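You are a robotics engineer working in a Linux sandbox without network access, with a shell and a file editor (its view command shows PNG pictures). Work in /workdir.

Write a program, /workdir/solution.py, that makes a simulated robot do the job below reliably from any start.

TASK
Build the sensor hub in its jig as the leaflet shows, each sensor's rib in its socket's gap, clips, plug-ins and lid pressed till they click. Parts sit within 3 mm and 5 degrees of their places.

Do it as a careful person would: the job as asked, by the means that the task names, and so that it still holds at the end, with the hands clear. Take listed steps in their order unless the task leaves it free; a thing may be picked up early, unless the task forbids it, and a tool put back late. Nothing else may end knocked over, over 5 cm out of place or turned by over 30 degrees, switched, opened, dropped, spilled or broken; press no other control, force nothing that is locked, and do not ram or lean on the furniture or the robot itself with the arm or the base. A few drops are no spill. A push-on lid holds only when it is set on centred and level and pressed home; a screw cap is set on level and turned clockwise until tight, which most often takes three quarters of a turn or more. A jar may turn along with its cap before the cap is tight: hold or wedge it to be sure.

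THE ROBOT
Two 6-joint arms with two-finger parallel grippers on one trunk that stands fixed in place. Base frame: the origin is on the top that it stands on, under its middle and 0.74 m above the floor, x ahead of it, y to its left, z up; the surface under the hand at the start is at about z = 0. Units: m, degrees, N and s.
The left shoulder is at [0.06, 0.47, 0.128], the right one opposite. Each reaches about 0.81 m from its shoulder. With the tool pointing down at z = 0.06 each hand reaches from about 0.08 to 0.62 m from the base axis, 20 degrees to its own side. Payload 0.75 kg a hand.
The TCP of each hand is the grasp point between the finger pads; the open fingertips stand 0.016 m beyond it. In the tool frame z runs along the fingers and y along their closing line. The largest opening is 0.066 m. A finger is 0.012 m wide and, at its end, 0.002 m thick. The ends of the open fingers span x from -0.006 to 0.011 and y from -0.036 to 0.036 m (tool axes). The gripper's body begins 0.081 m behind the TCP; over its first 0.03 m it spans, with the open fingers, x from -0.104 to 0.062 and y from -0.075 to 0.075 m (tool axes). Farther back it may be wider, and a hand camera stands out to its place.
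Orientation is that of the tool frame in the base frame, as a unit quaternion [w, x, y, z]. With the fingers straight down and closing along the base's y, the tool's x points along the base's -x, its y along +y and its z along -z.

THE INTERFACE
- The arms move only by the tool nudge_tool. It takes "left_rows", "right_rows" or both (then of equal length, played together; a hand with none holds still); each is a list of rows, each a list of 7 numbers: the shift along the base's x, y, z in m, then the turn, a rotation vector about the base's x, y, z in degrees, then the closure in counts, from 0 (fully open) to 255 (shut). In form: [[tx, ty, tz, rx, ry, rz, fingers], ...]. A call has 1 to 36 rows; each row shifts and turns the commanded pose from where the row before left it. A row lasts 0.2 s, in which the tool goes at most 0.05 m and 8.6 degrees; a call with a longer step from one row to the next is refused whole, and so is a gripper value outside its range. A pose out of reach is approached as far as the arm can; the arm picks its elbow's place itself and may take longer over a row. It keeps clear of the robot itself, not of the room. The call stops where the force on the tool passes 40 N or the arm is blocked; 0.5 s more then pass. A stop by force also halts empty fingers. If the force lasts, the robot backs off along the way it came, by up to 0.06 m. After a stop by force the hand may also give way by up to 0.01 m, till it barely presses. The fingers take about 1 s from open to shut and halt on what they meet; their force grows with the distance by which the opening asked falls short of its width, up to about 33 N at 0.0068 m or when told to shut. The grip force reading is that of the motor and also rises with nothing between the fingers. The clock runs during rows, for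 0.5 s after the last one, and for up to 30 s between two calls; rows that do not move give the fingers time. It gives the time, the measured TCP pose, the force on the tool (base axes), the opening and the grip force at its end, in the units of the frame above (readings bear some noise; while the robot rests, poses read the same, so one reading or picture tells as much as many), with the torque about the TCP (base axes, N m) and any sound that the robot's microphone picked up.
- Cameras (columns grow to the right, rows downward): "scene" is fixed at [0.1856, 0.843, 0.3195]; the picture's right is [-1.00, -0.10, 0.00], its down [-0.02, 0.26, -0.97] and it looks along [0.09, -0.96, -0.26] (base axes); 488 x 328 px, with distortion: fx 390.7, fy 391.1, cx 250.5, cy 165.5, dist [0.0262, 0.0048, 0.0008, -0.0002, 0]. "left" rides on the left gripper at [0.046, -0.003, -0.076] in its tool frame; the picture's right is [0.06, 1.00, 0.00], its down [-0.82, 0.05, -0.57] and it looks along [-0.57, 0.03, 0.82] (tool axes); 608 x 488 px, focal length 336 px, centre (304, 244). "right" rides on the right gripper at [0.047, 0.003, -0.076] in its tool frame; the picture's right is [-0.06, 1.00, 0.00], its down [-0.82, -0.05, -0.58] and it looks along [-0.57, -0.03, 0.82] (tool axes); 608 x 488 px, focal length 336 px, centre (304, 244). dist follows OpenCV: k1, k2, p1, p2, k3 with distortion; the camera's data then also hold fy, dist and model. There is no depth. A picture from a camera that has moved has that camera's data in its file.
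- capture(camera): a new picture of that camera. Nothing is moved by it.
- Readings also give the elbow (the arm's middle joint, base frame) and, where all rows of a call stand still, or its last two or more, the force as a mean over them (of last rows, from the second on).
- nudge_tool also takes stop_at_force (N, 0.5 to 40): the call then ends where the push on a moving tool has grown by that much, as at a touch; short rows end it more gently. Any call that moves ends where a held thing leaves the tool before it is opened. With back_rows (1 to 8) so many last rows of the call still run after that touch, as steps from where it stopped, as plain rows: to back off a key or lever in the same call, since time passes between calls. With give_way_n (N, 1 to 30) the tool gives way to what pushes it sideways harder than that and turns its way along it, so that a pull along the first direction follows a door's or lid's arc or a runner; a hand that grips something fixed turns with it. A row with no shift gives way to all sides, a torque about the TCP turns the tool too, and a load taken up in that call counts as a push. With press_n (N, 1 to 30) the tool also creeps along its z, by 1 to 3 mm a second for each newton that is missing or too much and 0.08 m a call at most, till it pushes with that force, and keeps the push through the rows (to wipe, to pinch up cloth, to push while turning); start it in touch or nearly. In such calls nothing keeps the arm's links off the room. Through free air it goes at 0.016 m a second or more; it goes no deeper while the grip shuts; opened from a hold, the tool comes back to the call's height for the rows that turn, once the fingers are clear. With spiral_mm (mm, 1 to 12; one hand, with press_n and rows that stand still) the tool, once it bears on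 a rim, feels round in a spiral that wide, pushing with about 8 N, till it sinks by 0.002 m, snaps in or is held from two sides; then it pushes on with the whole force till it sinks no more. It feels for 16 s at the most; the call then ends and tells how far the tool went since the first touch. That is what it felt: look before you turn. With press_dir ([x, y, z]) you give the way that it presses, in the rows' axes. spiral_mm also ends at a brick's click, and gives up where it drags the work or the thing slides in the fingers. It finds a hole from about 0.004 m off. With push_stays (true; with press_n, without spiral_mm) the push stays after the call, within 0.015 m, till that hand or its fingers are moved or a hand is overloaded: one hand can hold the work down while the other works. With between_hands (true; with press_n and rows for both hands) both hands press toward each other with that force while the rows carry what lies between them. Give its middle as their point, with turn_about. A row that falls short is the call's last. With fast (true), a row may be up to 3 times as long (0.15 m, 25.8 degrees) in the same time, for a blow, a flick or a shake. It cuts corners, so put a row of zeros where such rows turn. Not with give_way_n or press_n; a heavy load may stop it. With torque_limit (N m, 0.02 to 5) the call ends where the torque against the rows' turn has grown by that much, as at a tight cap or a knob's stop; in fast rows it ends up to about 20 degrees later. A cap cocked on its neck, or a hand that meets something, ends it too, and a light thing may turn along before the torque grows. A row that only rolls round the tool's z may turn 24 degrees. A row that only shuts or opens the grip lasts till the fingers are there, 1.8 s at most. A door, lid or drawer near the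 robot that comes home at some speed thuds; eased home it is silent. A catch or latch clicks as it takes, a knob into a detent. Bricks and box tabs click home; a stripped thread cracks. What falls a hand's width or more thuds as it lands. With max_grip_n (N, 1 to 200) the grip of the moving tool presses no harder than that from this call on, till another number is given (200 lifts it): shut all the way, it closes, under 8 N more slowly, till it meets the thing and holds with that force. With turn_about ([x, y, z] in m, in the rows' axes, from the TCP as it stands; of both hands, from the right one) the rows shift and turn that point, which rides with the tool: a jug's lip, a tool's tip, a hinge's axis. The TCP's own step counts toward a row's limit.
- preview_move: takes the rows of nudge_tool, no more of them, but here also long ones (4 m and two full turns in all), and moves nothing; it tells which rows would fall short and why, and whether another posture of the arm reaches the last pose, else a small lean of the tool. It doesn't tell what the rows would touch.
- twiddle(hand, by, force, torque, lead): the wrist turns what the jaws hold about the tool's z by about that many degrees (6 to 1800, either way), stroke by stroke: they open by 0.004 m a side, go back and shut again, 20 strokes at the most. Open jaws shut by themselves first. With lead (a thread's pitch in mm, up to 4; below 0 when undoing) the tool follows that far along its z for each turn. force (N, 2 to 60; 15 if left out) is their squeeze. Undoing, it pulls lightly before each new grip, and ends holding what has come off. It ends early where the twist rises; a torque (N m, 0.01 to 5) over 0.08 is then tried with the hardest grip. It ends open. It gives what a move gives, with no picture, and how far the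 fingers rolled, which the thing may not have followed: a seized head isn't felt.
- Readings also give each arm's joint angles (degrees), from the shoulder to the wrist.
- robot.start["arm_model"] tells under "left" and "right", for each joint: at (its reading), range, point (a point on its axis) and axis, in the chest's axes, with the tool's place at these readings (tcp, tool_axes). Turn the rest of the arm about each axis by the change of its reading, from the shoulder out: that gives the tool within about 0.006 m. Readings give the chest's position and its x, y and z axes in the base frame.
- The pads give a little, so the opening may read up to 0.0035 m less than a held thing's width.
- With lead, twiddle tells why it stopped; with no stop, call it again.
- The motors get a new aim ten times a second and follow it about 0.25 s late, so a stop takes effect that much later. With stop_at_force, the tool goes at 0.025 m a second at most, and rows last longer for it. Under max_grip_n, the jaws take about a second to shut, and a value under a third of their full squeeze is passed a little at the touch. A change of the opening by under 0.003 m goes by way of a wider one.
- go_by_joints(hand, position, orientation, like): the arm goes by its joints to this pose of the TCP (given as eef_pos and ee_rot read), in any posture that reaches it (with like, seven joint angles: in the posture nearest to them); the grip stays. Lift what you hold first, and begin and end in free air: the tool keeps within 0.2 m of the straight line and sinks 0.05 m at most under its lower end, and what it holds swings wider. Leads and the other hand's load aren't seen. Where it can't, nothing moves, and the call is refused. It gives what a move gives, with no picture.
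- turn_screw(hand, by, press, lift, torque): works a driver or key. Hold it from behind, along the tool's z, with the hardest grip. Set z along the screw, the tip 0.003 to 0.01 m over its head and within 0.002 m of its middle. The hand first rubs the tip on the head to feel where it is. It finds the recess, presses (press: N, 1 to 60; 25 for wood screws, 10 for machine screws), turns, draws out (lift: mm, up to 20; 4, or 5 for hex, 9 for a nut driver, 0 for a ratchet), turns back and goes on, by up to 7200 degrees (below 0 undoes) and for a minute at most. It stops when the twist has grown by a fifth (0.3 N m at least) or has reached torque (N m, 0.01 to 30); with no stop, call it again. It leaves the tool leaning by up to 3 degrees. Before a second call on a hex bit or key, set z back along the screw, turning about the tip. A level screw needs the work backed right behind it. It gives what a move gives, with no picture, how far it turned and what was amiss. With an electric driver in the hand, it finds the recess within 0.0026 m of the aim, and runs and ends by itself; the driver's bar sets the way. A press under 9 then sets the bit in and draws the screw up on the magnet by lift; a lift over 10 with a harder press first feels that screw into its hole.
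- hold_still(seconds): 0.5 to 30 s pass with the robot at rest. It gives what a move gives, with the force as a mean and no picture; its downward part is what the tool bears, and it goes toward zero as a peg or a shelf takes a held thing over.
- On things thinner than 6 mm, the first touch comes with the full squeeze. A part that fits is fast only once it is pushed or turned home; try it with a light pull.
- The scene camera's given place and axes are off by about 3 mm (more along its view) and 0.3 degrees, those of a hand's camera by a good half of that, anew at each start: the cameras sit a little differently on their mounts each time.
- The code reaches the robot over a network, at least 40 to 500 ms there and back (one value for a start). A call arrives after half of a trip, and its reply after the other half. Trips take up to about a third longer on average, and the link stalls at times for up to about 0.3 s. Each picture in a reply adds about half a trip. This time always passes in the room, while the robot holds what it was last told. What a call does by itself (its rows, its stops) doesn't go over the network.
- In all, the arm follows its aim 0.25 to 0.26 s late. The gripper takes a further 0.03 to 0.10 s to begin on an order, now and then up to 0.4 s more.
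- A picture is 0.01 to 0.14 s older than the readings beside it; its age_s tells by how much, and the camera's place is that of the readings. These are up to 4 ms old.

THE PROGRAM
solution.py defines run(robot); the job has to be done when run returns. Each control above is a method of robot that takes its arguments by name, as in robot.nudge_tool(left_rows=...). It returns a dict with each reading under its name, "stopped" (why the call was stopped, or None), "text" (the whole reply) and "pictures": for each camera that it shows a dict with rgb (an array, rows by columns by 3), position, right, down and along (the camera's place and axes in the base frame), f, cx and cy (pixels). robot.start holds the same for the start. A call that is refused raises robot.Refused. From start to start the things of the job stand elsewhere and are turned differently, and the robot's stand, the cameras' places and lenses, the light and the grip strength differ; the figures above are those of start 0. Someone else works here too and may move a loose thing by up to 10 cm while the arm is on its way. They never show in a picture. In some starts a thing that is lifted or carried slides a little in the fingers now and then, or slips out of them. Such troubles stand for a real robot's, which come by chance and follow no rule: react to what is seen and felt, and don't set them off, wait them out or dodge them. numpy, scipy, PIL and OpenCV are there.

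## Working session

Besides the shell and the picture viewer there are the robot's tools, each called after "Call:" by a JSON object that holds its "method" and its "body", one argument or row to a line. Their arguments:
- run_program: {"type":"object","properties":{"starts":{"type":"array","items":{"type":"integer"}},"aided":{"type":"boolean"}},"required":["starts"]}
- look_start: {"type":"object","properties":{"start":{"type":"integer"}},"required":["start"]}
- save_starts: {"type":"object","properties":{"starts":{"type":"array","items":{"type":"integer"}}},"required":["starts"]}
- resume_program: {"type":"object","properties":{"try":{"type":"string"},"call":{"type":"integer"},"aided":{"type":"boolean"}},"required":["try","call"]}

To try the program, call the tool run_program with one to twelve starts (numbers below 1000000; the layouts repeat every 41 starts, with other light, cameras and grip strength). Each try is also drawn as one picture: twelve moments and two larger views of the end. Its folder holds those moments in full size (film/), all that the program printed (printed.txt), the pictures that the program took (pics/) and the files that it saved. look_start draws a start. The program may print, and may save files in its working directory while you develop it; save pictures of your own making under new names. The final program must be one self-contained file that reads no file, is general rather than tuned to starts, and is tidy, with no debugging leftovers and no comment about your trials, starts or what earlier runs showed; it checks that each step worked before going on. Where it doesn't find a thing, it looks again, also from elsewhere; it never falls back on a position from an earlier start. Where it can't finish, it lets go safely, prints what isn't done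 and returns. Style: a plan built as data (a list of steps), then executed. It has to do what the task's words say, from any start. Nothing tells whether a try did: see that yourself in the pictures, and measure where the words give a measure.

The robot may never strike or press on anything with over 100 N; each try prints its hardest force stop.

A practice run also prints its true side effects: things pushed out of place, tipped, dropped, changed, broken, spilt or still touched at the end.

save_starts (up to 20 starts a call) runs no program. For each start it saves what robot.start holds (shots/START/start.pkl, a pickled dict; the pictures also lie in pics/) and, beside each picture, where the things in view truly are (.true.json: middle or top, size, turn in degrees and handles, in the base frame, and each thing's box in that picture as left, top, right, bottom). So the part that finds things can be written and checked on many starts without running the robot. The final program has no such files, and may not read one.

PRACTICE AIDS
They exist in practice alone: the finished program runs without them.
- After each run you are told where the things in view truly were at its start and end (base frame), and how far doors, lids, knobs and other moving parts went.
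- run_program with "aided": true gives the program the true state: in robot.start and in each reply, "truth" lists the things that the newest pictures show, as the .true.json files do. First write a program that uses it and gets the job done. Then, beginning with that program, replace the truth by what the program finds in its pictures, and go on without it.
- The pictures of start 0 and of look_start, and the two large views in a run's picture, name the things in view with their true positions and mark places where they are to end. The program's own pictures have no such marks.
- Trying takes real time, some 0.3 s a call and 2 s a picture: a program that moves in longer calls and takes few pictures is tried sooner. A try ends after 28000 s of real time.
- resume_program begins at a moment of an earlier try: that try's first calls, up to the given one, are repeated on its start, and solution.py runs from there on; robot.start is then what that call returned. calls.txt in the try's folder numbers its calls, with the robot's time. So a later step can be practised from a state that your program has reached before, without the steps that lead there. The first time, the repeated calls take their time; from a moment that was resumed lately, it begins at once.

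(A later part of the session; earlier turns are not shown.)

```bash
cd /workdir; cat src/40_arm.py src/50_bench.py src/55_calibrate.py
```

```text
# ---------------------------------------------------------------------------- arms

UPPER_ARM, FOREARM, HAND = 0.30594, 0.30, 0.1997
JOINT_ZEROS = np.array([0, 11.21, -11.18, 0, 0, 0]) * DEG
JOINT_RANGE = np.array([(-170, -60, 12, -150, 12, -168), (170, 79, 150, 150, 120, 168)]) * DEG
SLACK = np.array([0.16, 0.75, 0.26, 0.12, 0.04, 0.2]) * DEG   # how far a joint trails its aim, by friction
STIFFNESS = np.array([43.0, 265, 227, 78, 37, 10.4])            # N m per radian
SAG = 0.6 / STIFFNESS                                           # radians per N m of the arm's own weight

# How far the readings may be off: joint zeros, sag under weight, the tool's frame and the stand's.
ERROR_SPREAD = np.r_[np.full(6, 3 * DEG), np.full(6, 0.7 * DEG), spread(3, 3, 1, 1), spread(3, 3, 1, 1)]


class Setback(Exception):
    """Something didn't go as it should; the step is begun anew."""


class Impasse(Exception):
    """The job can't be finished."""


def hover(T):
    """The tool's pose for a close look before a grasp at the pose T."""
    return raised(T, 0.02) @ frame((0, 0, -0.02))


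class Arm:
    """One arm with its gripper and camera.  Poses are best guesses of the truth; joint angles are as read."""

    def __init__(self, robot, side, sounds):
        self.robot, self.side = robot, side
        self.shoulder = np.add(robot.start['arm_model'][side]['point'][1], robot.start['chest position'])
        self.inward = -np.sign(self.shoulder[1])
        self.signs = np.array([self.inward, 1, 1, self.inward, 1, self.inward])
        self.set_error(np.zeros(len(ERROR_SPREAD)))
        self.sounds = sounds
        self.read(robot.start)
        self.aim = self.q
        self.closure = 0.0
        self.balked = False                    # whether the last path was stopped short
        self.held = None                       # the part in the fingers
        self.hold = self.first_hold = None     # its pose in the tool's frame, now and as it was grasped
        self.tried = []                        # the tool's pose for each grasp so far: a second try had better differ
        self.given_mount = inverse(self.chain(self.q)[2]) @ camera_pose(robot.start['pictures'][side])
        self.mount = self.given_mount

    def set_error(self, error):
        self.error = error
        self.tool_error = nudged(np.eye(4), error[12:18])
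        self.stand_error = nudged(frame(self.shoulder), error[18:]) @ frame(-self.shoulder)

    def listen(self, reply):
        """Notes each catch that is heard: 1 as it takes, -1 as it lets go."""
        heard = ' '.join(line for line in reply['text'].splitlines() if line.startswith('heard'))
        self.sounds += [-1 if sound == 'pop' else 1 for sound in re.findall('snap|click|pop', heard)]

    def read(self, reply):
        """Takes in a reply.  The joint angles come rounded, so they are refined by the tool's pose."""
        self.reply = reply
        self.listen(reply)
        self.opening = reply[self.side + '_opening']
        self.force = np.array(reply[self.side + '_ft_force'])  #dev
        q = self.signs * np.delete(reply[self.side + '_joint angles'], 2) * DEG + JOINT_ZEROS
        tool = frame(reply[self.side + '_eef_pos'], Rotation.from_quat(np.roll(reply[self.side + '_ee_rot'], -1)).as_matrix())
        J, weight = self.jacobian(q), np.repeat([100, 0.3], 3)
        self.q = q + np.linalg.solve(J.T * weight @ J + np.eye(6), J.T * weight @ twist_between(self.chain(q)[2], tool))

    def chain(self, q):
        """A point on each joint's axis, those axes, and the tool's pose."""
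        upper = rot_z(q[0]) @ rot_y(q[1])
        fore = upper @ rot_y(q[2]) @ rot_z(q[3])
        tool = fore @ rot_y(q[4]) @ rot_z(q[5])
        elbow = self.shoulder + UPPER_ARM * upper[:, 2]
        wrist = elbow + FOREARM * fore[:, 2]
        return (np.array([self.shoulder, self.shoulder, elbow, wrist, wrist, wrist]),
                np.array([UP, upper[:, 1], upper[:, 1], fore[:, 2], fore[:, 1], tool[:, 2]]),
                frame(wrist + HAND * tool[:, 2], tool))

    def jacobian(self, q):
        pivots, axes, tool = self.chain(q)
        return np.r_[np.cross(axes, tool[:3, 3] - pivots).T, axes.T]

    def weight(self, q):
        """The torque of the arm's own weight about each joint."""
        pivots, axes, tool = self.chain(q)
        links = [(7.8, pivots[1:3].mean(0), 1), (7.4, pivots[2:4].mean(0), 2), (7.8, carry(tool, (-0.005, 0, -0.12)), 5)]
        levers = sum(newtons * (middle - pivots) * (np.arange(6) <= last)[:, None] for newtons, middle, last in links)
        return axes[:, 1] * levers[:, 0] - axes[:, 0] * levers[:, 1]

    def bend(self, q):
        return self.error[:6] + self.error[6:12] * self.weight(q)

    def pose_at(self, q):
        return self.stand_error @ self.chain(q + self.bend(q))[2] @ self.tool_error

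    @property
    def pose(self):
        return self.pose_at(self.q)

    def error_slopes(self, q):
        """The tool's twist for each entry of the error."""
        J, T, zero = self.jacobian(q + self.bend(q)), self.pose_at(q), np.zeros((3, 3))
        return np.c_[J, J * self.weight(q), np.block([[T[:3, :3], zero], [zero, T[:3, :3]]]),
                     lever(T[:3, 3] - self.shoulder)]

    def joints_for(self, T):
        """The joint angles for a tool pose, and whether they reach it; if not, they come near."""
        T = inverse(self.stand_error) @ T @ inverse(self.tool_error)
        wrist = T[:3, 3] - HAND * T[:3, 2] - self.shoulder
        elbow = np.arccos(np.clip((wrist @ wrist - UPPER_ARM ** 2 - FOREARM ** 2) / (2 * UPPER_ARM * FOREARM), -1, 1))
        stretched = elbow < JOINT_RANGE[0, 2]
        elbow = max(elbow, JOINT_RANGE[0, 2])
        lift = (np.arctan2(norm(wrist[:2]), wrist[2])
                - np.arctan2(FOREARM * np.sin(elbow), UPPER_ARM + FOREARM * np.cos(elbow)))
        M = (rot_z(heading(wrist)) @ rot_y(lift + elbow)).T @ T[:3, :3]
        true = np.array([heading(wrist), lift, elbow, heading(M[:, 2]), tilt_of(M), np.arctan2(M[2, 1], -M[2, 0])])
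        q = true - self.bend(true - self.bend(true))
        q[5] = wrap(q[5])
        within = np.clip(q, *JOINT_RANGE)
        return within, not stretched and (within == q).all()

    def rows(self, aims, split=True):
        rows, poses = [], [self.chain(q - SAG * self.weight(q))[2] for q in [self.aim, *aims]]
        for step in map(twist_between, poses, poses[1:]):
            n = 1 + split * int(max(norm(step[:3]) / 0.045, norm(step[3:]) / (8.4 * DEG)))
            rows += [np.r_[step[:3] / n, step[3:] / n / DEG, self.closure].tolist()] * n
        return rows

    def send(self, aims):
        """Leads the joints' aim through these angles; tells whether that ran to its end."""
        rows = self.rows(aims)
        self.aim = aims[-1]
        for first in range(0, len(rows), 36):
            self.read(self.robot.nudge_tool(**{self.side + '_rows': rows[first:first + 36]}))
            trace_move(self, rows)  #dev
            if self.reply['stopped']:
                self.aim = self.q
                return False
        return True

    def follow(self, path, rest=1):
        """Goes through these joint angles, leading each joint by its slack; gives where it should end."""
        aims, aim, last = [], self.aim, self.q
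        for q in path:
            moving = np.abs(q - last) > 0.02 * DEG
            aim = np.where(moving, q + np.sign(q - last) * SLACK, aim)
            last = np.where(moving, q, last)
            aims.append(aim)
        self.balked = not self.send(aims + [aim] * rest)
        if self.balked:
            raise Setback(self.reply['stopped'])
        return last

    def glide(self, path, rest=1):
        """Follows a path in free air.  The motors scatter, so a small miss counts only partly as an error of the aim."""
        end = self.follow(path, rest)
        self.aim = self.aim + self.q - end - 0.6 * np.clip(self.q - end, -0.25 * DEG, 0.25 * DEG)

    def allows(self, T, opening=None):
        """Whether the robot, which keeps clear of its own feet and mast, lets the hand come down to the pose T."""
        if norm((T[:3, 3] - self.shoulder)[:2]) > 0.28 and norm(T[:2, 3]) > 0.22:
            return True
        if opening and abs(self.opening - opening) > 4 * MM:
            self.open_to(opening)
        stops = [self.joints_for(P)[0] for P in (self.aloft(hover(T), 0.1), self.aloft(hover(T), 0.02), hover(T), T)]
        stops[-1] += SLACK * (0, 1, 1.5, 0, 0, 0)
        rows = self.rows(self.swing(self.q, stops[0])[::-2][::-1] + stops[1:], split=False)
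        text = self.robot.preview_move(**{self.side + '_rows': rows})['text']
        trace_preview(text, len(rows))  #dev
        short = re.search(r'fall short: ([^(]*)', text)
        return not short or all(int(row) < len(rows) - 1 for row in re.findall(r'\d+', short[1]))

    def aloft(self, T, by):
        """The pose T raised by that much and, if it is close to the arm's own foot, drawn away from that."""
        out = (T[:3, 3] - self.shoulder) * (1, 1, 0)
        return shifted(T, by * UP + unit(out) * np.clip(0.18 - norm(out), 0, 1.5 * by))

    def line(self, A, B, step=0.012):
        """Joint angles along the straight way between two tool poses."""
        twist = twist_between(A, B)
        n = int(norm(twist[:3]) / step + norm(twist[3:]) / (6 * DEG)) + 1
        return [self.joints_for(nudged(A, twist * (k + 1) / n))[0] for k in range(n)]

    def swing(self, start, end):
        """Joint angles between two postures, with the tool's height changing evenly."""
        A, B = self.pose_at(start), self.pose_at(end)
        n = int(max(norm(B[:3, 3] - A[:3, 3]) / 0.025, norm(end - start) / (8 * DEG))) + 1
        path = []
        for t in np.arange(1, n) / n:
            T = self.pose_at(start + t * (end - start))
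            T[2, 3] = A[2, 3] + t * (B[2, 3] - A[2, 3])
            path.append(self.joints_for(T)[0])
        return path + [end]

    def miss(self, T, point=FINGERTIP):
        """How far a point of the tool is from where it would be at the pose T."""
        return carry(T, point) - carry(self.pose, point)

    def go(self, T, step=0.012):
        self.glide(self.line(self.pose, T, step))

    def inch(self, T, point, rows=2):
        """A short path to the pose T.  The heavy joints aren't stirred for a trifle: the wrist puts the point right."""
        step = self.joints_for(T)[0] - self.q
        trifle = np.where(step * (self.aim - self.q) < 0, 0.25, 0.08) * DEG
        idle = (np.abs(step) < trifle) & (np.arange(6) < 3)
        J = (lever(T[:3, :3] @ point) @ self.jacobian(self.q + self.bend(self.q)))[[0, 1, 5]]
        step[3:] += np.linalg.solve(J[:, 3:], J[:, idle] @ step[idle])
        return np.linspace(self.q, self.q + step * ~idle, rows + 1)[1:]

    def home_in(self, T, within, point=FINGERTIP, tries=4):
        """Inches to the pose T till a point of the tool is that near to it sideways, and about as high."""
        for _ in range(tries):
            miss = self.miss(T, point)
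            trace('   miss', miss / MM, twist_between(self.pose, T)[3:] / DEG)  #dev
            if norm(miss[:2]) < within and abs(miss[2]) < 2 * MM and angle_between(self.pose, T) < DEG:
                return
            self.glide(self.inch(T, point))

    def descent(self, T, point):
        """A slow way down to the pose T that makes good any sideways miss first."""
        drop = -self.miss(T, point)[2]
        return [self.inch(raised(T, above), point)[-1] for above in np.arange(0, max(drop - MM, MM), 2.5 * MM)[::-1]]

    def sink(self, T, point=FINGERTIP):
        """Comes down to the pose T through free air, in stages, as the first takes up the joints' slack."""
        for above in (4 * MM, 0, 0):
            if -self.miss(T, point)[2] > above + 0.7 * MM:
                self.glide(self.descent(raised(T, above), point))

    def lower(self, T, point=FINGERTIP):
        """Comes down to the pose T, or as far as what it touches allows."""
        self.follow(self.descent(T, point))

    def bear(self, newtons, point=FINGERTIP):
        """Pushes down with about that force at a point of the tool, where it touches, by straining the joints' springs."""
        levers = -(lever(self.pose[:3, :3] @ point) @ self.jacobian(self.q + self.bend(self.q)))[2]
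        aim = self.q + newtons * levers / STIFFNESS + SLACK * np.clip(levers / 0.1, -1, 1) * min(newtons, 1)
        return self.send([*np.linspace(self.aim, aim, 4)[1:], aim])

    def body(self, q, opening):
        """Points on the hand, the forearm and what is held, and the room that each of them needs."""
        T, pivots = self.pose_at(q), self.chain(q + self.bend(q))[0]
        load = carry(T @ self.hold, self.held.shape.probes) if self.held else np.empty((0, 3))
        return (np.r_[carry(T, HAND_POINTS + opening * HAND_SLIDES), np.linspace(*pivots[2:4], 6), load],
                np.r_[HAND_ROOM, np.full(6, 0.04), np.zeros(len(load))])

    def open_to(self, width):
        self.closure = float(np.clip(255 * (1 - width / WIDEST), 0, 255))
        self.send([self.aim] * 2)

    def look(self):
        reply = self.robot.capture(camera=self.side)
        self.listen(reply)
        view = View(reply['pictures'][self.side], self, self.q, self.opening)
        trace_view(view, reply)  #dev
        return view

    def find_fingers(self, views):
        """Learns how the camera sits on the hand from the outline of the open fingers in these views."""
        still = np.percentile([view.rgb for view in views], 60, axis=0)
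        view = View(dict(views[0].picture, rgb=still), self, self.q, WIDEST)
        view.pose = self.given_mount
        view.clear[:] = 0
        view.clear[100:300, 40:-40] = 1
        fingers = Shape(finger_solids(views[0].opening), creases=False)
        found = fit([view], fingers, np.eye(4), spread(1.6, 1.6, 0.2, 0.2), (20, 14, 8, 4, 2, 2), 3)
        trace('fingers', found.score, twist_between(np.eye(4), found.pose) / spread(1, 1, 1, 1))  #dev
        self.mount = inverse(found.pose) @ self.given_mount
# ---------------------------------------------------------------------------- the bench

class Thing:
    """Something on the bench, in a hand or in the hub."""

    def __init__(self, name, pose):
        self.name, self.shape, self.pose = name, SHAPES[name], pose

    @property
    def middle(self):
        return carry(self.pose, self.shape.middle)

    def distance(self, points, room=0.0, limit=0.05):
        """The least distance, up to the limit, to any of these points with that much room round each."""
        local = carry(inverse(self.pose), np.atleast_2d(points))
        room = np.broadcast_to(room, len(local))
        near = np.maximum(local - self.shape.high, self.shape.low - local).max(1) - room < limit
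        return min(limit, (self.shape.distance(local[near]) - room[near]).min()) if near.any() else limit


def clearance(things, points, needs, limit):
    """How far, up to the limit, these points keep from the bench and the things, beyond what each needs."""
    gaps = (cdist([thing.middle for thing in things], points) - needs).min(1)
    near = [thing for thing, gap in zip(things, gaps) if gap < thing.shape.radius + limit]
    return min([(points[:, 2] - needs).min(), limit] + [thing.distance(points, needs, limit) for thing in near])


def outlook(arm, bearing, radius, height, spin, lean):
    """A tool pose by its bearing from the shoulder, the camera's turn from there, and the lean that way."""
    bearing, spin = arm.inward * bearing * DEG, arm.inward * spin * DEG
    place = np.r_[arm.shoulder[:2], height] + radius * rot_z(bearing)[:, 0]
    return frame(place, rot_z(bearing + spin) @ rot_y(-lean * DEG) @ DOWNWARD)


WORK_MIDDLE = (0.25, 0, 0)
LANDMARKS = ('jig', 'board', 'lid', 'tray')
BENCH_X, BENCH_Y = (-0.24, 0.78), (-0.59, 0.59)
# ---------------------------------------------------------------------------- calibration

Sighting = namedtuple('Sighting', 'view thing in_tool whiten')


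def sighting(view, thing, found):
    """What a fit in one view says of a thing's pose in the tool's frame, and how firmly."""
    arm_doubt = lever(found.pose[:3, 3] - view.tool[:3, 3]) * spread(0.3, 0.3, 0.07, 0.07)
    doubt = np.linalg.inv(found.information / 4 + np.diag(spread(50, 50, 20, 20) ** -2)) + arm_doubt @ arm_doubt.T
    return Sighting(view, thing, inverse(view.tool) @ found.pose, np.linalg.inv(np.linalg.cholesky(doubt)))


def adjust(arms, sightings, rounds=4):
    """Finds the arms' errors, and the poses of the things lying flat on the bench, that agree with the sightings."""
    things = list(dict.fromkeys(s.thing for s in sightings))
    sizes = [len(ERROR_SPREAD)] * len(arms) + [6] * len(things)
    columns = {key: slice(end - size, end) for key, size, end in zip(arms + things, sizes, np.cumsum(sizes))}
    stiffness = np.concatenate([ERROR_SPREAD] * len(arms) + [spread(300, 0.2, 0.05, 90)] * len(things)) ** -2
    for _ in range(rounds):
        level = [twist_between(t.pose, frame(t.pose[:3, 3] * (1, 1, 0), rot_z(heading(t.pose[:, 0])))) for t in things]
        normal, pull = np.diag(stiffness), stiffness * np.concatenate([-arm.error for arm in arms] + level)
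        for s in sightings:
            arm = s.view.arm
            tool = arm.pose_at(s.view.q)
            slopes = np.zeros((6, len(pull)))
            slopes[:, columns[arm]] = s.whiten @ lever(s.thing.pose[:3, 3] - tool[:3, 3]) @ arm.error_slopes(s.view.q)
            slopes[:, columns[s.thing]] = -s.whiten
            miss = s.whiten @ twist_between(tool @ s.in_tool, s.thing.pose)
            weight = 1 / np.sqrt(1 + miss @ miss / 10)
            normal += weight * slopes.T @ slopes
            pull += weight * slopes.T @ miss
        step = np.linalg.solve(normal, pull)
        for arm in arms:
            arm.set_error(arm.error + step[columns[arm]])
        for thing in things:
            thing.pose = nudged(thing.pose, step[columns[thing]])


def spot(view, shape, T, radius, turns):
    """The best fit of a large shape in one view whose pose is only roughly known."""
    starts = search([view], shape, [turned(T, turn * DEG) for turn in turns], radius, 5 * MM)[:2]
    fits = [fit([view], shape, start, spread(20, 15, 5, 5), (12, 8, 5, 3, 2), 5) for _, start in starts]
    return max(fits, key=lambda found: found.score)


def find_jig(arms, views):
    """The jig, or None.  The arms are calibrated by its sightings as they come in."""
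    for view in views:
        view.refresh()
    jig = Thing('jig', frame(WORK_MIDDLE))
    share = lambda view: view.share(jig.shape, jig.pose)
    fits = [spot(view, jig.shape, jig.pose, 0.13, range(0, 180, 6)) for view in sorted(views, key=share)[-4:]]
    best = max(fits, key=lambda found: found.score)
    trace('jig first', [round(f.score, 2) for f in fits])  #dev
    if best.score < 0.4:
        return None
    jig.pose, sightings = best.pose, []
    for view in sorted(views, key=share, reverse=True):
        view.refresh()
        if share(view) > 0.3:
            found = spot(view, jig.shape, jig.pose, 0.06, (-8, -4, 0, 4, 8))
            trace('jig', view.id, share(view), found.score, twist_between(jig.pose, found.pose) / spread(1, 1, 1, 1))  #dev
            if found.score > 0.42:
                sightings.append(sighting(view, jig, found))
                adjust(arms, sightings)
    if not sightings:
        return None
    for view in views:
        view.refresh()
    studs = Shape([solid for solid in jig.shape.solids if solid.paint == 'brass'])
    jig.pose = max((jig.pose, turned(jig.pose, np.pi)),
                   key=lambda T: search([s.view for s in sightings], studs, [T], MM, MM)[0][0])
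    return jig


def recalibrate(arms, views, things, reaches):
    """Fits the large things in each view by itself, and adjusts the arms to all those sightings."""
    sightings = []
    for view, thing in itertools.product(views, things):
        if thing.name in LANDMARKS and view.share(thing.shape, thing.pose) > 0.25 and norm(thing.middle - view.eye) < 0.55:
            found = fit([view], thing.shape, thing.pose, spread(10, 10, 3, 3), reaches,
                        scene=[other for other in things if other is not thing])
            if found.score > 0.45:
                sightings.append(sighting(view, thing, found))
    adjust(arms, sightings, 6)
    for view in views:
        view.refresh()
    return sightings
```

```bash
cd /workdir; cat src/65_grasps.py src/70_cell.py
```

```text
# ---------------------------------------------------------------------------- choosing grasps

# The part's axis along which the fingers close, its width there, and the middle and half size of the face for the pads.
Grip = namedtuple('Grip', 'axis width middle half')
GRIPS = {
    'spacer': [Grip(0, 12.7, (0, 0, 8), (3, 4.8))],
    'clip': [Grip(0, 13, (0, 0, 8), (3, 5))],
    'relay': [Grip(1, 15, (0, 0, 15), (10, 9)), Grip(0, 20, (0, 0, 15), (7.5, 9))],
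    'fuse': [Grip(1, 4.8, (0, 0, 14), (9, 5)), Grip(0, 19, (0, 0, 14.5), (2, 4.5))],
    'block': [Grip(1, 14.1, (0, 0, 12.5), (12, 5.5)), Grip(0, 25, (0, 0, 12.5), (7, 5.5))],
    'sensor': [Grip(1, 10, (-5, 0, 8.5), (5, 4)), Grip(0, 20, (0, 0, 8.5), (5, 4))],
    'board': [Grip(1, 16, (*HEATSINK, 12), (11, 9)), Grip(0, 22, (*HEATSINK, 13), (8, 9))],
    'lid': [Grip(1, 34.3, (0, 0, 53.5), (12, 7.5))],
}
RIMS = {'relay': 5.9, 'fuse': 6.5, 'block': 5.9, 'sensor': 3.6}     # how deep a part sits in its socket
FREEBOARD = 3                                                       # how far the fingers keep above a rim, to press home
PAD = np.array([3.1, 0, 12]) * MM
FINGER_END = np.array([(x, 0, FINGER[1, 0]) for x in FINGER[1, 1:3]]) * MM

Stance = namedtuple('Stance', 'cost tool gap')
Move = namedtuple('Move', 'cost arm hold width start end')


def alike(name, T):
    """All the poses in which a part looks as at T."""
    turns = KINDS[name].turns
    return [T @ frame(R=rot_z(2 * np.pi * k / turns)) for k in range(turns)]


def families(name, T):
    """Those poses, grouped by which way is up in the part."""
    return [alike(name, T)] if abs(T[2, 2]) > 0.99 else [[P] for P in alike(name, T)]


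def holds(name, start, end, spared, skew):
    """Ways to hold a part with the fingers above the ground at both poses: cost, its pose in the tool, its width.

    So many mm above the part's foot at the end are spared.  With a skew the fingers come at that angle
    to the part's faces, and turn it as they shut.
    """
    ups = start[2, :3], end[2, :3]
    for grip, side, angle in itertools.product(GRIPS[name], (-1, 1), np.arange(0, 360, 10) * DEG):
        y, across = side * np.eye(3)[grip.axis], np.eye(3)[1 - grip.axis]
        z = np.sin(angle) * across - np.cos(angle) * UP
        askew = max(abs(y @ up) for up in ups)
        if askew > 0.45 or max(z @ up for up in ups) > -np.cos(58 * DEG):
            continue
        R, middle = np.c_[np.cross(y, z), y, z], np.array(grip.middle) * MM
        tool = frame(middle - R @ PAD, R)
        for up, above in zip(ups, (0.3 * MM, max(spared, 0.3) * MM)):
            short = (SHAPES[name].corners @ up).min() + above - (carry(tool, FINGER_END) @ up).min()
            tool = shifted(tool, max(short, 0) * (up - (up @ y) * y))
        face = [middle + (a * grip.half[0] * across + b * grip.half[1] * UP) * MM
                for a, b in itertools.product(np.linspace(-0.9, 0.9, 10), repeat=2)]
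        x, _, depth = carry(inverse(tool), face).T / MM
        covered = (depth < FINGER[1, 0]) & (x > np.interp(depth, *FINGER.T[:2])) & (x < np.interp(depth, *FINGER.T[:3:2]))
        area = 4 * np.prod(grip.half) * covered.mean()
        if area > 10:
            hold = inverse(frame(middle, from_rotvec(skew * ups[0])) @ frame(-middle) @ tool)
            width = 2 * np.abs(carry(hold, SHAPES[name].corners)[:, 1]).max() if skew else grip.width * MM
            yield 40 / area + (askew / 0.2) ** 2, hold, width


def postures(arm, tools):
    """Those of the tool poses that the arm reaches, easiest first: cost, pose, joint angles."""
    found = []
    for T in tools:
        q, reached = arm.joints_for(T)
        if reached and arm.joints_for(raised(T, 0.025))[1]:
            strain = np.r_[JOINT_RANGE[0] - q, q - JOINT_RANGE[1], (20 * DEG - q[2]) * 0.6] / (15 * DEG) + 1
            strain = np.maximum(strain, 0)
            tried = sum(norm(P[:3, 3] - T[:3, 3]) < 0.012 and angle_between(P, T) < 16 * DEG for P in arm.tried)
            lean = (np.pi - tilt_of(T)) / (30 * DEG)
            found.append((lean ** 2 + 2 * strain @ strain + 0.05 * abs(q[5]) + 1.5 * tried, T, q))
    return sorted(found, key=lambda entry: entry[0])


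def best_stance(arm, name, choices, hold, width, things):
    """Of the postures, the one that is easiest and leaves most room, with the gap to keep on each side of the part."""
    best = Stance(np.inf, None, 0)
    lifts = np.outer((2.5 * MM, 9 * MM, 20 * MM), UP)[:, None]
    for cost, T, q in choices:
        for gap in np.array([5.5, 3.5, 2]) * MM:
            if cost + crampedness(gap) >= best.cost - 0.05:
                break
            points, needs = arm.body(q, width + 2 * gap)
            room = clearance(things + [Thing(name, T @ hold)], np.concatenate(points + lifts), np.tile(needs, 3), 4 * MM)
            if cost + crampedness(room) < best.cost - 0.05 and arm.allows(T, width + 2 * gap):
                best = Stance(cost + crampedness(room), T, gap)
    return best


def crampedness(room):
    return max(4 * MM / room - 1, 0) if room > 0.3 * MM else np.inf


def plan_move(arms, name, start, end, things, spared=0, skew=0):
    """The best way to carry a part from one pose to another in one grasp, or None."""
    options, best = [], None
    near = [arm for arm in arms if max(norm(T[:3, 3] - arm.shoulder) for T in (start, end)) < 0.83]
    for starts, ends in itertools.product(families(name, start), families(name, end)):
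        for (cost, hold, width), arm in itertools.product(holds(name, starts[0], ends[0], spared, skew), near):
            first = postures(arm, [T @ inverse(hold) for T in starts])
            last = first and postures(arm, [T @ inverse(hold) for T in ends])
            if last:
                options.append((cost + first[0][0] + last[0][0], Move(cost, arm, hold, width, first, last)))
    for least, move in sorted(options, key=lambda entry: entry[0]):
        if best and least > best.cost - 0.3:
            break
        first = best_stance(move.arm, name, move.start, move.hold, move.width, things)
        if first.cost < np.inf:
            last = best_stance(move.arm, name, move.end, move.hold, move.width, things)
            cost = move.cost + first.cost + last.cost
            if cost < (best.cost if best else np.inf):
                best = move._replace(cost=cost, start=first, end=last)
    return best


def free_spot(arm, near, things, size=0):
    """A spot on the bare bench with room round it, in easy reach and not far from a place."""
    spots = [outlook(arm, bearing, radius, 0, 0, 0)[:3, 3]
             for bearing in range(-4, 90, 3) for radius in np.arange(0.32, 0.53, 0.025)]
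    posts = np.outer((0.003, 0.08), UP)
    room = lambda spot: min(thing.distance(spot + posts, (0, 0.07), 0.07 + size) for thing in things)
    return max(spots, key=lambda spot: room(spot) - 0.05 * norm(spot - near))


def plan_detour(arms, name, start, end, things, spared):
    """The first move of a way by a free spot, where the part is set down and grasped anew, or None.

    Its cost is that of the whole way.  Where two moves won't do, it is one that turns the part over.
    """
    spots = [free_spot(arm, start[:3, 3], things) for arm in arms if norm(start[:3, 3] - arm.shoulder) < 0.75]
    for rest in KINDS[name].rests[:1 if name == 'fuse' else 3]:
        stops = [T for spot in spots for T in rest_poses(name, spot, rest, 45)]
        onward = [cost_of(plan_move(arms, name, T, end, things, spared), 30) for T in stops]
        best = None
        for k in np.argsort(onward):
            if onward[k] + 3 < cost_of(best):
                move = plan_move(arms, name, start, stops[k], things)
                if cost_of(move) + onward[k] + 2 < cost_of(best):
                    best = move._replace(cost=move.cost + onward[k] + 2)
        if best:
            return best
    return None


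def plan_shift(arms, part, things):
    """A move that takes a part, as it lies, out of a cramped place to a free spot, or None."""
    arm = min(arms, key=lambda arm: norm(arm.shoulder - part.middle))
    spot = free_spot(arm, part.middle, things + [part], part.shape.radius)
    R = rot_z(heading(spot - arm.shoulder) - heading(part.middle - arm.shoulder)) @ part.pose[:3, :3]
    skews = (0, 12, -12, 24, -24, 36, -36, 48, -48) if part.name in SMALL else (0,)
    moves = (plan_move(arms, part.name, part.pose, resting(part.shape, R, spot), things, skew=skew * DEG) for skew in skews)
    return next(filter(None, moves), None)


def plan_landing(arm, things):
    """A pose at which to set down what is held, lying as nearly as it did as the hand allows, or None."""
    part = arm.held
    spots = [free_spot(arm, arm.pose[:3, 3], things, part.shape.radius)] + [part.middle * (1, 1, 0)] * (part.name not in SMALL)
    axis = (part.pose @ inverse(arm.hold))[:3, 1]
    for tip in np.array([0, 12, -12, 24, -24, 40, -40]) * DEG:
        turns = [rot_z(yaw * DEG) @ from_rotvec(tip * axis) @ part.pose[:3, :3] for yaw in range(0, 360, 20)]
        for _, T, q in postures(arm, [resting(part.shape, R, spot) @ inverse(arm.hold) for R in turns for spot in spots]):
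            points, needs = arm.body(q, arm.opening + 8 * MM)
            covered = Thing(part.name, T @ arm.hold).distance([thing.middle * (1, 1, 0) for thing in things]) < 0.015
            if not covered and clearance(things, points + 4 * MM * UP, needs, 4 * MM) > 2 * MM and arm.allows(T):
                return T @ arm.hold
    return None


def cost_of(move, otherwise=np.inf):
    return move.cost if move else otherwise
# ---------------------------------------------------------------------------- moving about and looking round

# Outlooks: bearing from the shoulder, radius, height, turn of the camera and lean.
PARK = (0, 0.25, 0.22, 0, -10)
SURVEY = [PARK, (5, 0.40, 0.22, 0, -10), (15, 0.40, 0.22, 90, -5), (32, 0.44, 0.22, 0, -5), (35, 0.46, 0.22, 120, 0),
          (52, 0.47, 0.21, 0, 0), (72, 0.46, 0.21, 0, -5), (66, 0.46, 0.11, 0, 10), (62, 0.50, 0.11, 100, 0),
          (72, 0.50, 0.11, -100, 0), (72, 0.44, 0.21, -80, -5), (75, 0.38, 0.21, 60, -10), (60, 0.30, 0.22, 0, -15),
          (45, 0.30, 0.22, -100, -10), (55, 0.24, 0.22, 110, -10), (100, 0.20, 0.22, 0, -10), (50, 0.17, 0.22, 0, -10)]
TOURS = (0, 50)       # how much further the camera is turned, from one round of the outlooks to the next
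CRUISE_HEIGHTS = (0.078, 0.1, 0.13, 0.17, 0.23)
CRUISE_ROOM = 0.02


class Cell:
    """The two arms and all that is known to be on the bench."""

    def __init__(self, robot):
        self.sounds = []
        self.arms = [Arm(robot, side, self.sounds) for side in ('left', 'right')]
        self.things = [Thing('mast', np.eye(4))] + [Thing('foot', frame(arm.shoulder * (1, 1, 0))) for arm in self.arms]
        self.fixed = list(self.things)

    def named(self, *names):
        return [thing for thing in self.things if thing.name in names]

    def besides(self, *things):
        return [thing for thing in self.things if thing not in things]

    def other(self, arm):
        return self.arms[1 - self.arms.index(arm)]

    def route(self, arm, T):
        """Joint angles along the lowest way to the pose T that is clear of the things and of the other arm."""
        def room(q):
            points, needs = arm.body(q, arm.opening)
            between = (cdist(points, others) - needs[:, None] - others_need).min()
            return min(clearance(self.things, points, needs, 0.03), between - 0.02)

        def lowest(q):
            points, needs = arm.body(q, arm.opening)
            return (points[:, 2] - needs).min()

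        others, others_need = self.other(arm).body(self.other(arm).q, self.other(arm).opening)
        A, end, ways = arm.pose, arm.joints_for(T)[0], []
        B, enough = arm.pose_at(end), min(CRUISE_ROOM, room(arm.q) - MM, room(end) - MM)
        for drawn_in, height in itertools.product((0, 0.08, 0.16), CRUISE_HEIGHTS):
            up = arm.line(A, arm.aloft(A, max(0, height - lowest(arm.q))), 0.02)
            down = arm.line(B, arm.aloft(B, max(0, height - lowest(end))), 0.012)[::-1] + [end]
            stops = [up[-1], down[0]]
            if drawn_in:
                poses = map(arm.pose_at, stops)
                stops[1:1] = [arm.joints_for(shifted(P, drawn_in * unit((arm.shoulder - P[:3, 3]) * (1, 1, 0))))[0]
                              for P in poses]
            across = [q for a, b in zip(stops, stops[1:]) for q in arm.swing(a, b)]
            aloft = min(room(q) for a, b in zip(up[-1:] + across, across) for q in (b, (a + b) / 2))
            ways.append((min(aloft, *map(room, up + down)), up + up[-1:] + across + across[-1:] + down))
            if ways[-1][0] >= enough and aloft >= CRUISE_ROOM:
                return ways[-1][1]
        least, way = max(ways, key=lambda entry: entry[0])
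        trace('tight route', least / MM, enough / MM)  #dev
        if least < min(enough, 0):
            raise Setback('there is no clear way for the arm')
        return way

    def travel(self, arm, T):
        for _ in range(2):
            way = self.route(arm, T)
            arm.glide(way, rest=2)
            trace('  arrived', -arm.miss(arm.pose_at(way[-1])) / MM)  #dev
            if norm(arm.miss(arm.pose_at(way[-1]))) < 0.02:
                return True
        return False

    def can_look_from(self, arm, T):
        q, reached = arm.joints_for(T)
        return reached and clearance(self.things, *arm.body(q, WIDEST), 0.02) > 0.014

    def park(self, arm):
        if norm(arm.miss(outlook(arm, *PARK))) > 0.03:
            self.travel(arm, outlook(arm, *PARK))

    def tour(self, stops):
        """Pictures by the open hands from those of these arms' poses that there is a way to."""
        views = []
        for arm, T in stops:
            self.park(self.other(arm))
            if arm.closure:
                arm.open_to(WIDEST)
            if self.can_look_from(arm, T):
                self.travel(arm, T)
                views.append(arm.look())
        return views

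    def grand_tour(self, turn=0):
        return self.tour((arm, outlook(arm, *np.add(stop, (0, 0, 0, turn, 0)))) for arm in self.arms for stop in SURVEY)

    def look_round(self, place, distance=0.15):
        """Pictures of a place from three sides."""
        arm = min(self.arms, key=lambda arm: norm(arm.shoulder - place))
        stops = []
        for spin in (-110, 0, 110):
            for lean, further in itertools.product((0, -15, 15, 30, 45), (0, 0.05)):
                R = rot_z(heading(place - arm.shoulder)) @ rot_y(-lean * DEG) @ rot_z(spin * DEG) @ DOWNWARD
                T = frame(place - R @ (-0.02, 0, distance + further), R)
                if self.can_look_from(arm, T):
                    stops.append((arm, T))
                    break
        return self.tour(stops)

    def survey(self):
        """Calibrates the arms on what they see, and finds everything."""
        for arm in self.arms:
            self.park(arm)
        views, jig = [], None
        for turn in TOURS:
            if not jig:
                views += self.grand_tour(turn)
                for arm in self.arms:
                    arm.find_fingers([view for view in views if view.arm is arm])
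                jig = find_jig(self.arms, views)
        if not jig:
            raise Impasse('the jig is not to be seen')
        recalibrate(self.arms, views, [jig], (8, 4, 2, 2))
        for arm in self.arms:
            arm.cast = colour_cast([view for view in views if view.arm is arm])
        self.things.append(jig)
        self.fixed.append(jig)
        self.seek_large(views)
        recalibrate(self.arms, views, self.things, (4, 2, 2))
        self.seek_small(views)
        if any(map(self.missing, [*GRIPS, 'tray'])):
            views += self.grand_tour(TOURS[-1])
            self.seek_large(views)
            self.seek_small(views)

    def missing(self, name):
        return KINDS[name].count - len(self.named(name))

    def seek_large(self, views):
        behind = lambda points: carry(inverse(self.named('jig')[0].pose), points)[..., 1] > 0
        for name, level in (('lid', 0.05), ('board', 0.003), ('tray', 0.007)):
            if self.missing(name):
                self.things += find_large(views, name, level, self.missing(name), self.things)
        if self.missing('leaflet'):
            self.things += find_large(views, 'leaflet', 0, 1, self.things, behind)

    def seek_small(self, views):
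        """Looks for the missing small parts on the bench and the trays, and then on top of the other things."""
        def beside(place, *names):
            return all(thing.distance(place) > 4 * MM for thing in self.named(*names))

        def in_reach(place):
            return -0.07 < place[0] < 0.74 and abs(place[1]) < 0.56 and place[2] < 0.07 and beside(place, 'mast', 'leaflet')

        def low(place):
            return place[2] < 6 * MM and beside(place, 'jig', 'board', 'lid', 'foot')

        for where, good in ((low, 0.55), (lambda place: not low(place), 0.65)):
            wanted = {name: self.missing(name) for name in SMALL}
            if any(wanted.values()):
                for part in find_small(views, self.things, wanted, lambda place: in_reach(place) and where(place), good):
                    self.things.append(Thing(part.name, settled(part.name, part.pose, self.things)))

    def refit(self, views, thing, T):
        """The fit of a thing that lies about at the pose T.  One view alone tells little of its height and tilt."""
        scene = self.besides(thing)
        guesses = [turned(T, turn * DEG, carry(T, thing.shape.middle)) for turn in (0, -6, 6)]
        starts = search(views, thing.shape, guesses[:1 if KINDS[thing.name].turns > 2 else 3], 5 * MM, MM, scene=scene)
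        doubt = spread(3, 2, 3, 5) if len(views) > 1 else spread(3, 0.4, 0.5 if T[2, 2] > 0.999 else 2, 5)
        found = fit(views, thing.shape, starts[0][1], doubt, (6, 3, 2), 3, scene=scene)
        for start in [T] + [pose for _, pose in starts]:
            if found.score < 0.65:
                found = max(found, fit(views, thing.shape, start, doubt, (10, 6, 3, 2), 3, scene=scene), key=lambda f: f.score)
        trace_fit(views[:1], thing.name, found.pose, found.score, 'refit')  #dev
        trace('  refit', thing.name, len(views), found.score, twist_between(T, found.pose) / spread(1, 1, 1, 1))  #dev
        return found

    def take_stock(self, views):
        """Brings the loose things up to date on what these views show."""
        for thing in self.besides(*self.fixed, *self.named('leaflet')):
            near = [view for view in views if norm(view.eye - thing.middle) < 0.35]
            if thing.name in SMALL:
                near = views_of(near, thing.middle - 6 * MM * UP, self.besides(thing), 3)
            near = [view for view in near if view.share(thing.shape, thing.pose) > 0.6][:4]
            if len(near) > 1:
                found = self.refit(near, thing, thing.pose)
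                if found.score < (0.55 if thing.name in SMALL else 0.3):
                    self.things.remove(thing)
                else:
                    thing.pose = settled(thing.name, found.pose, self.besides(thing))
        self.seek_large(views)
        self.seek_small(views)
```

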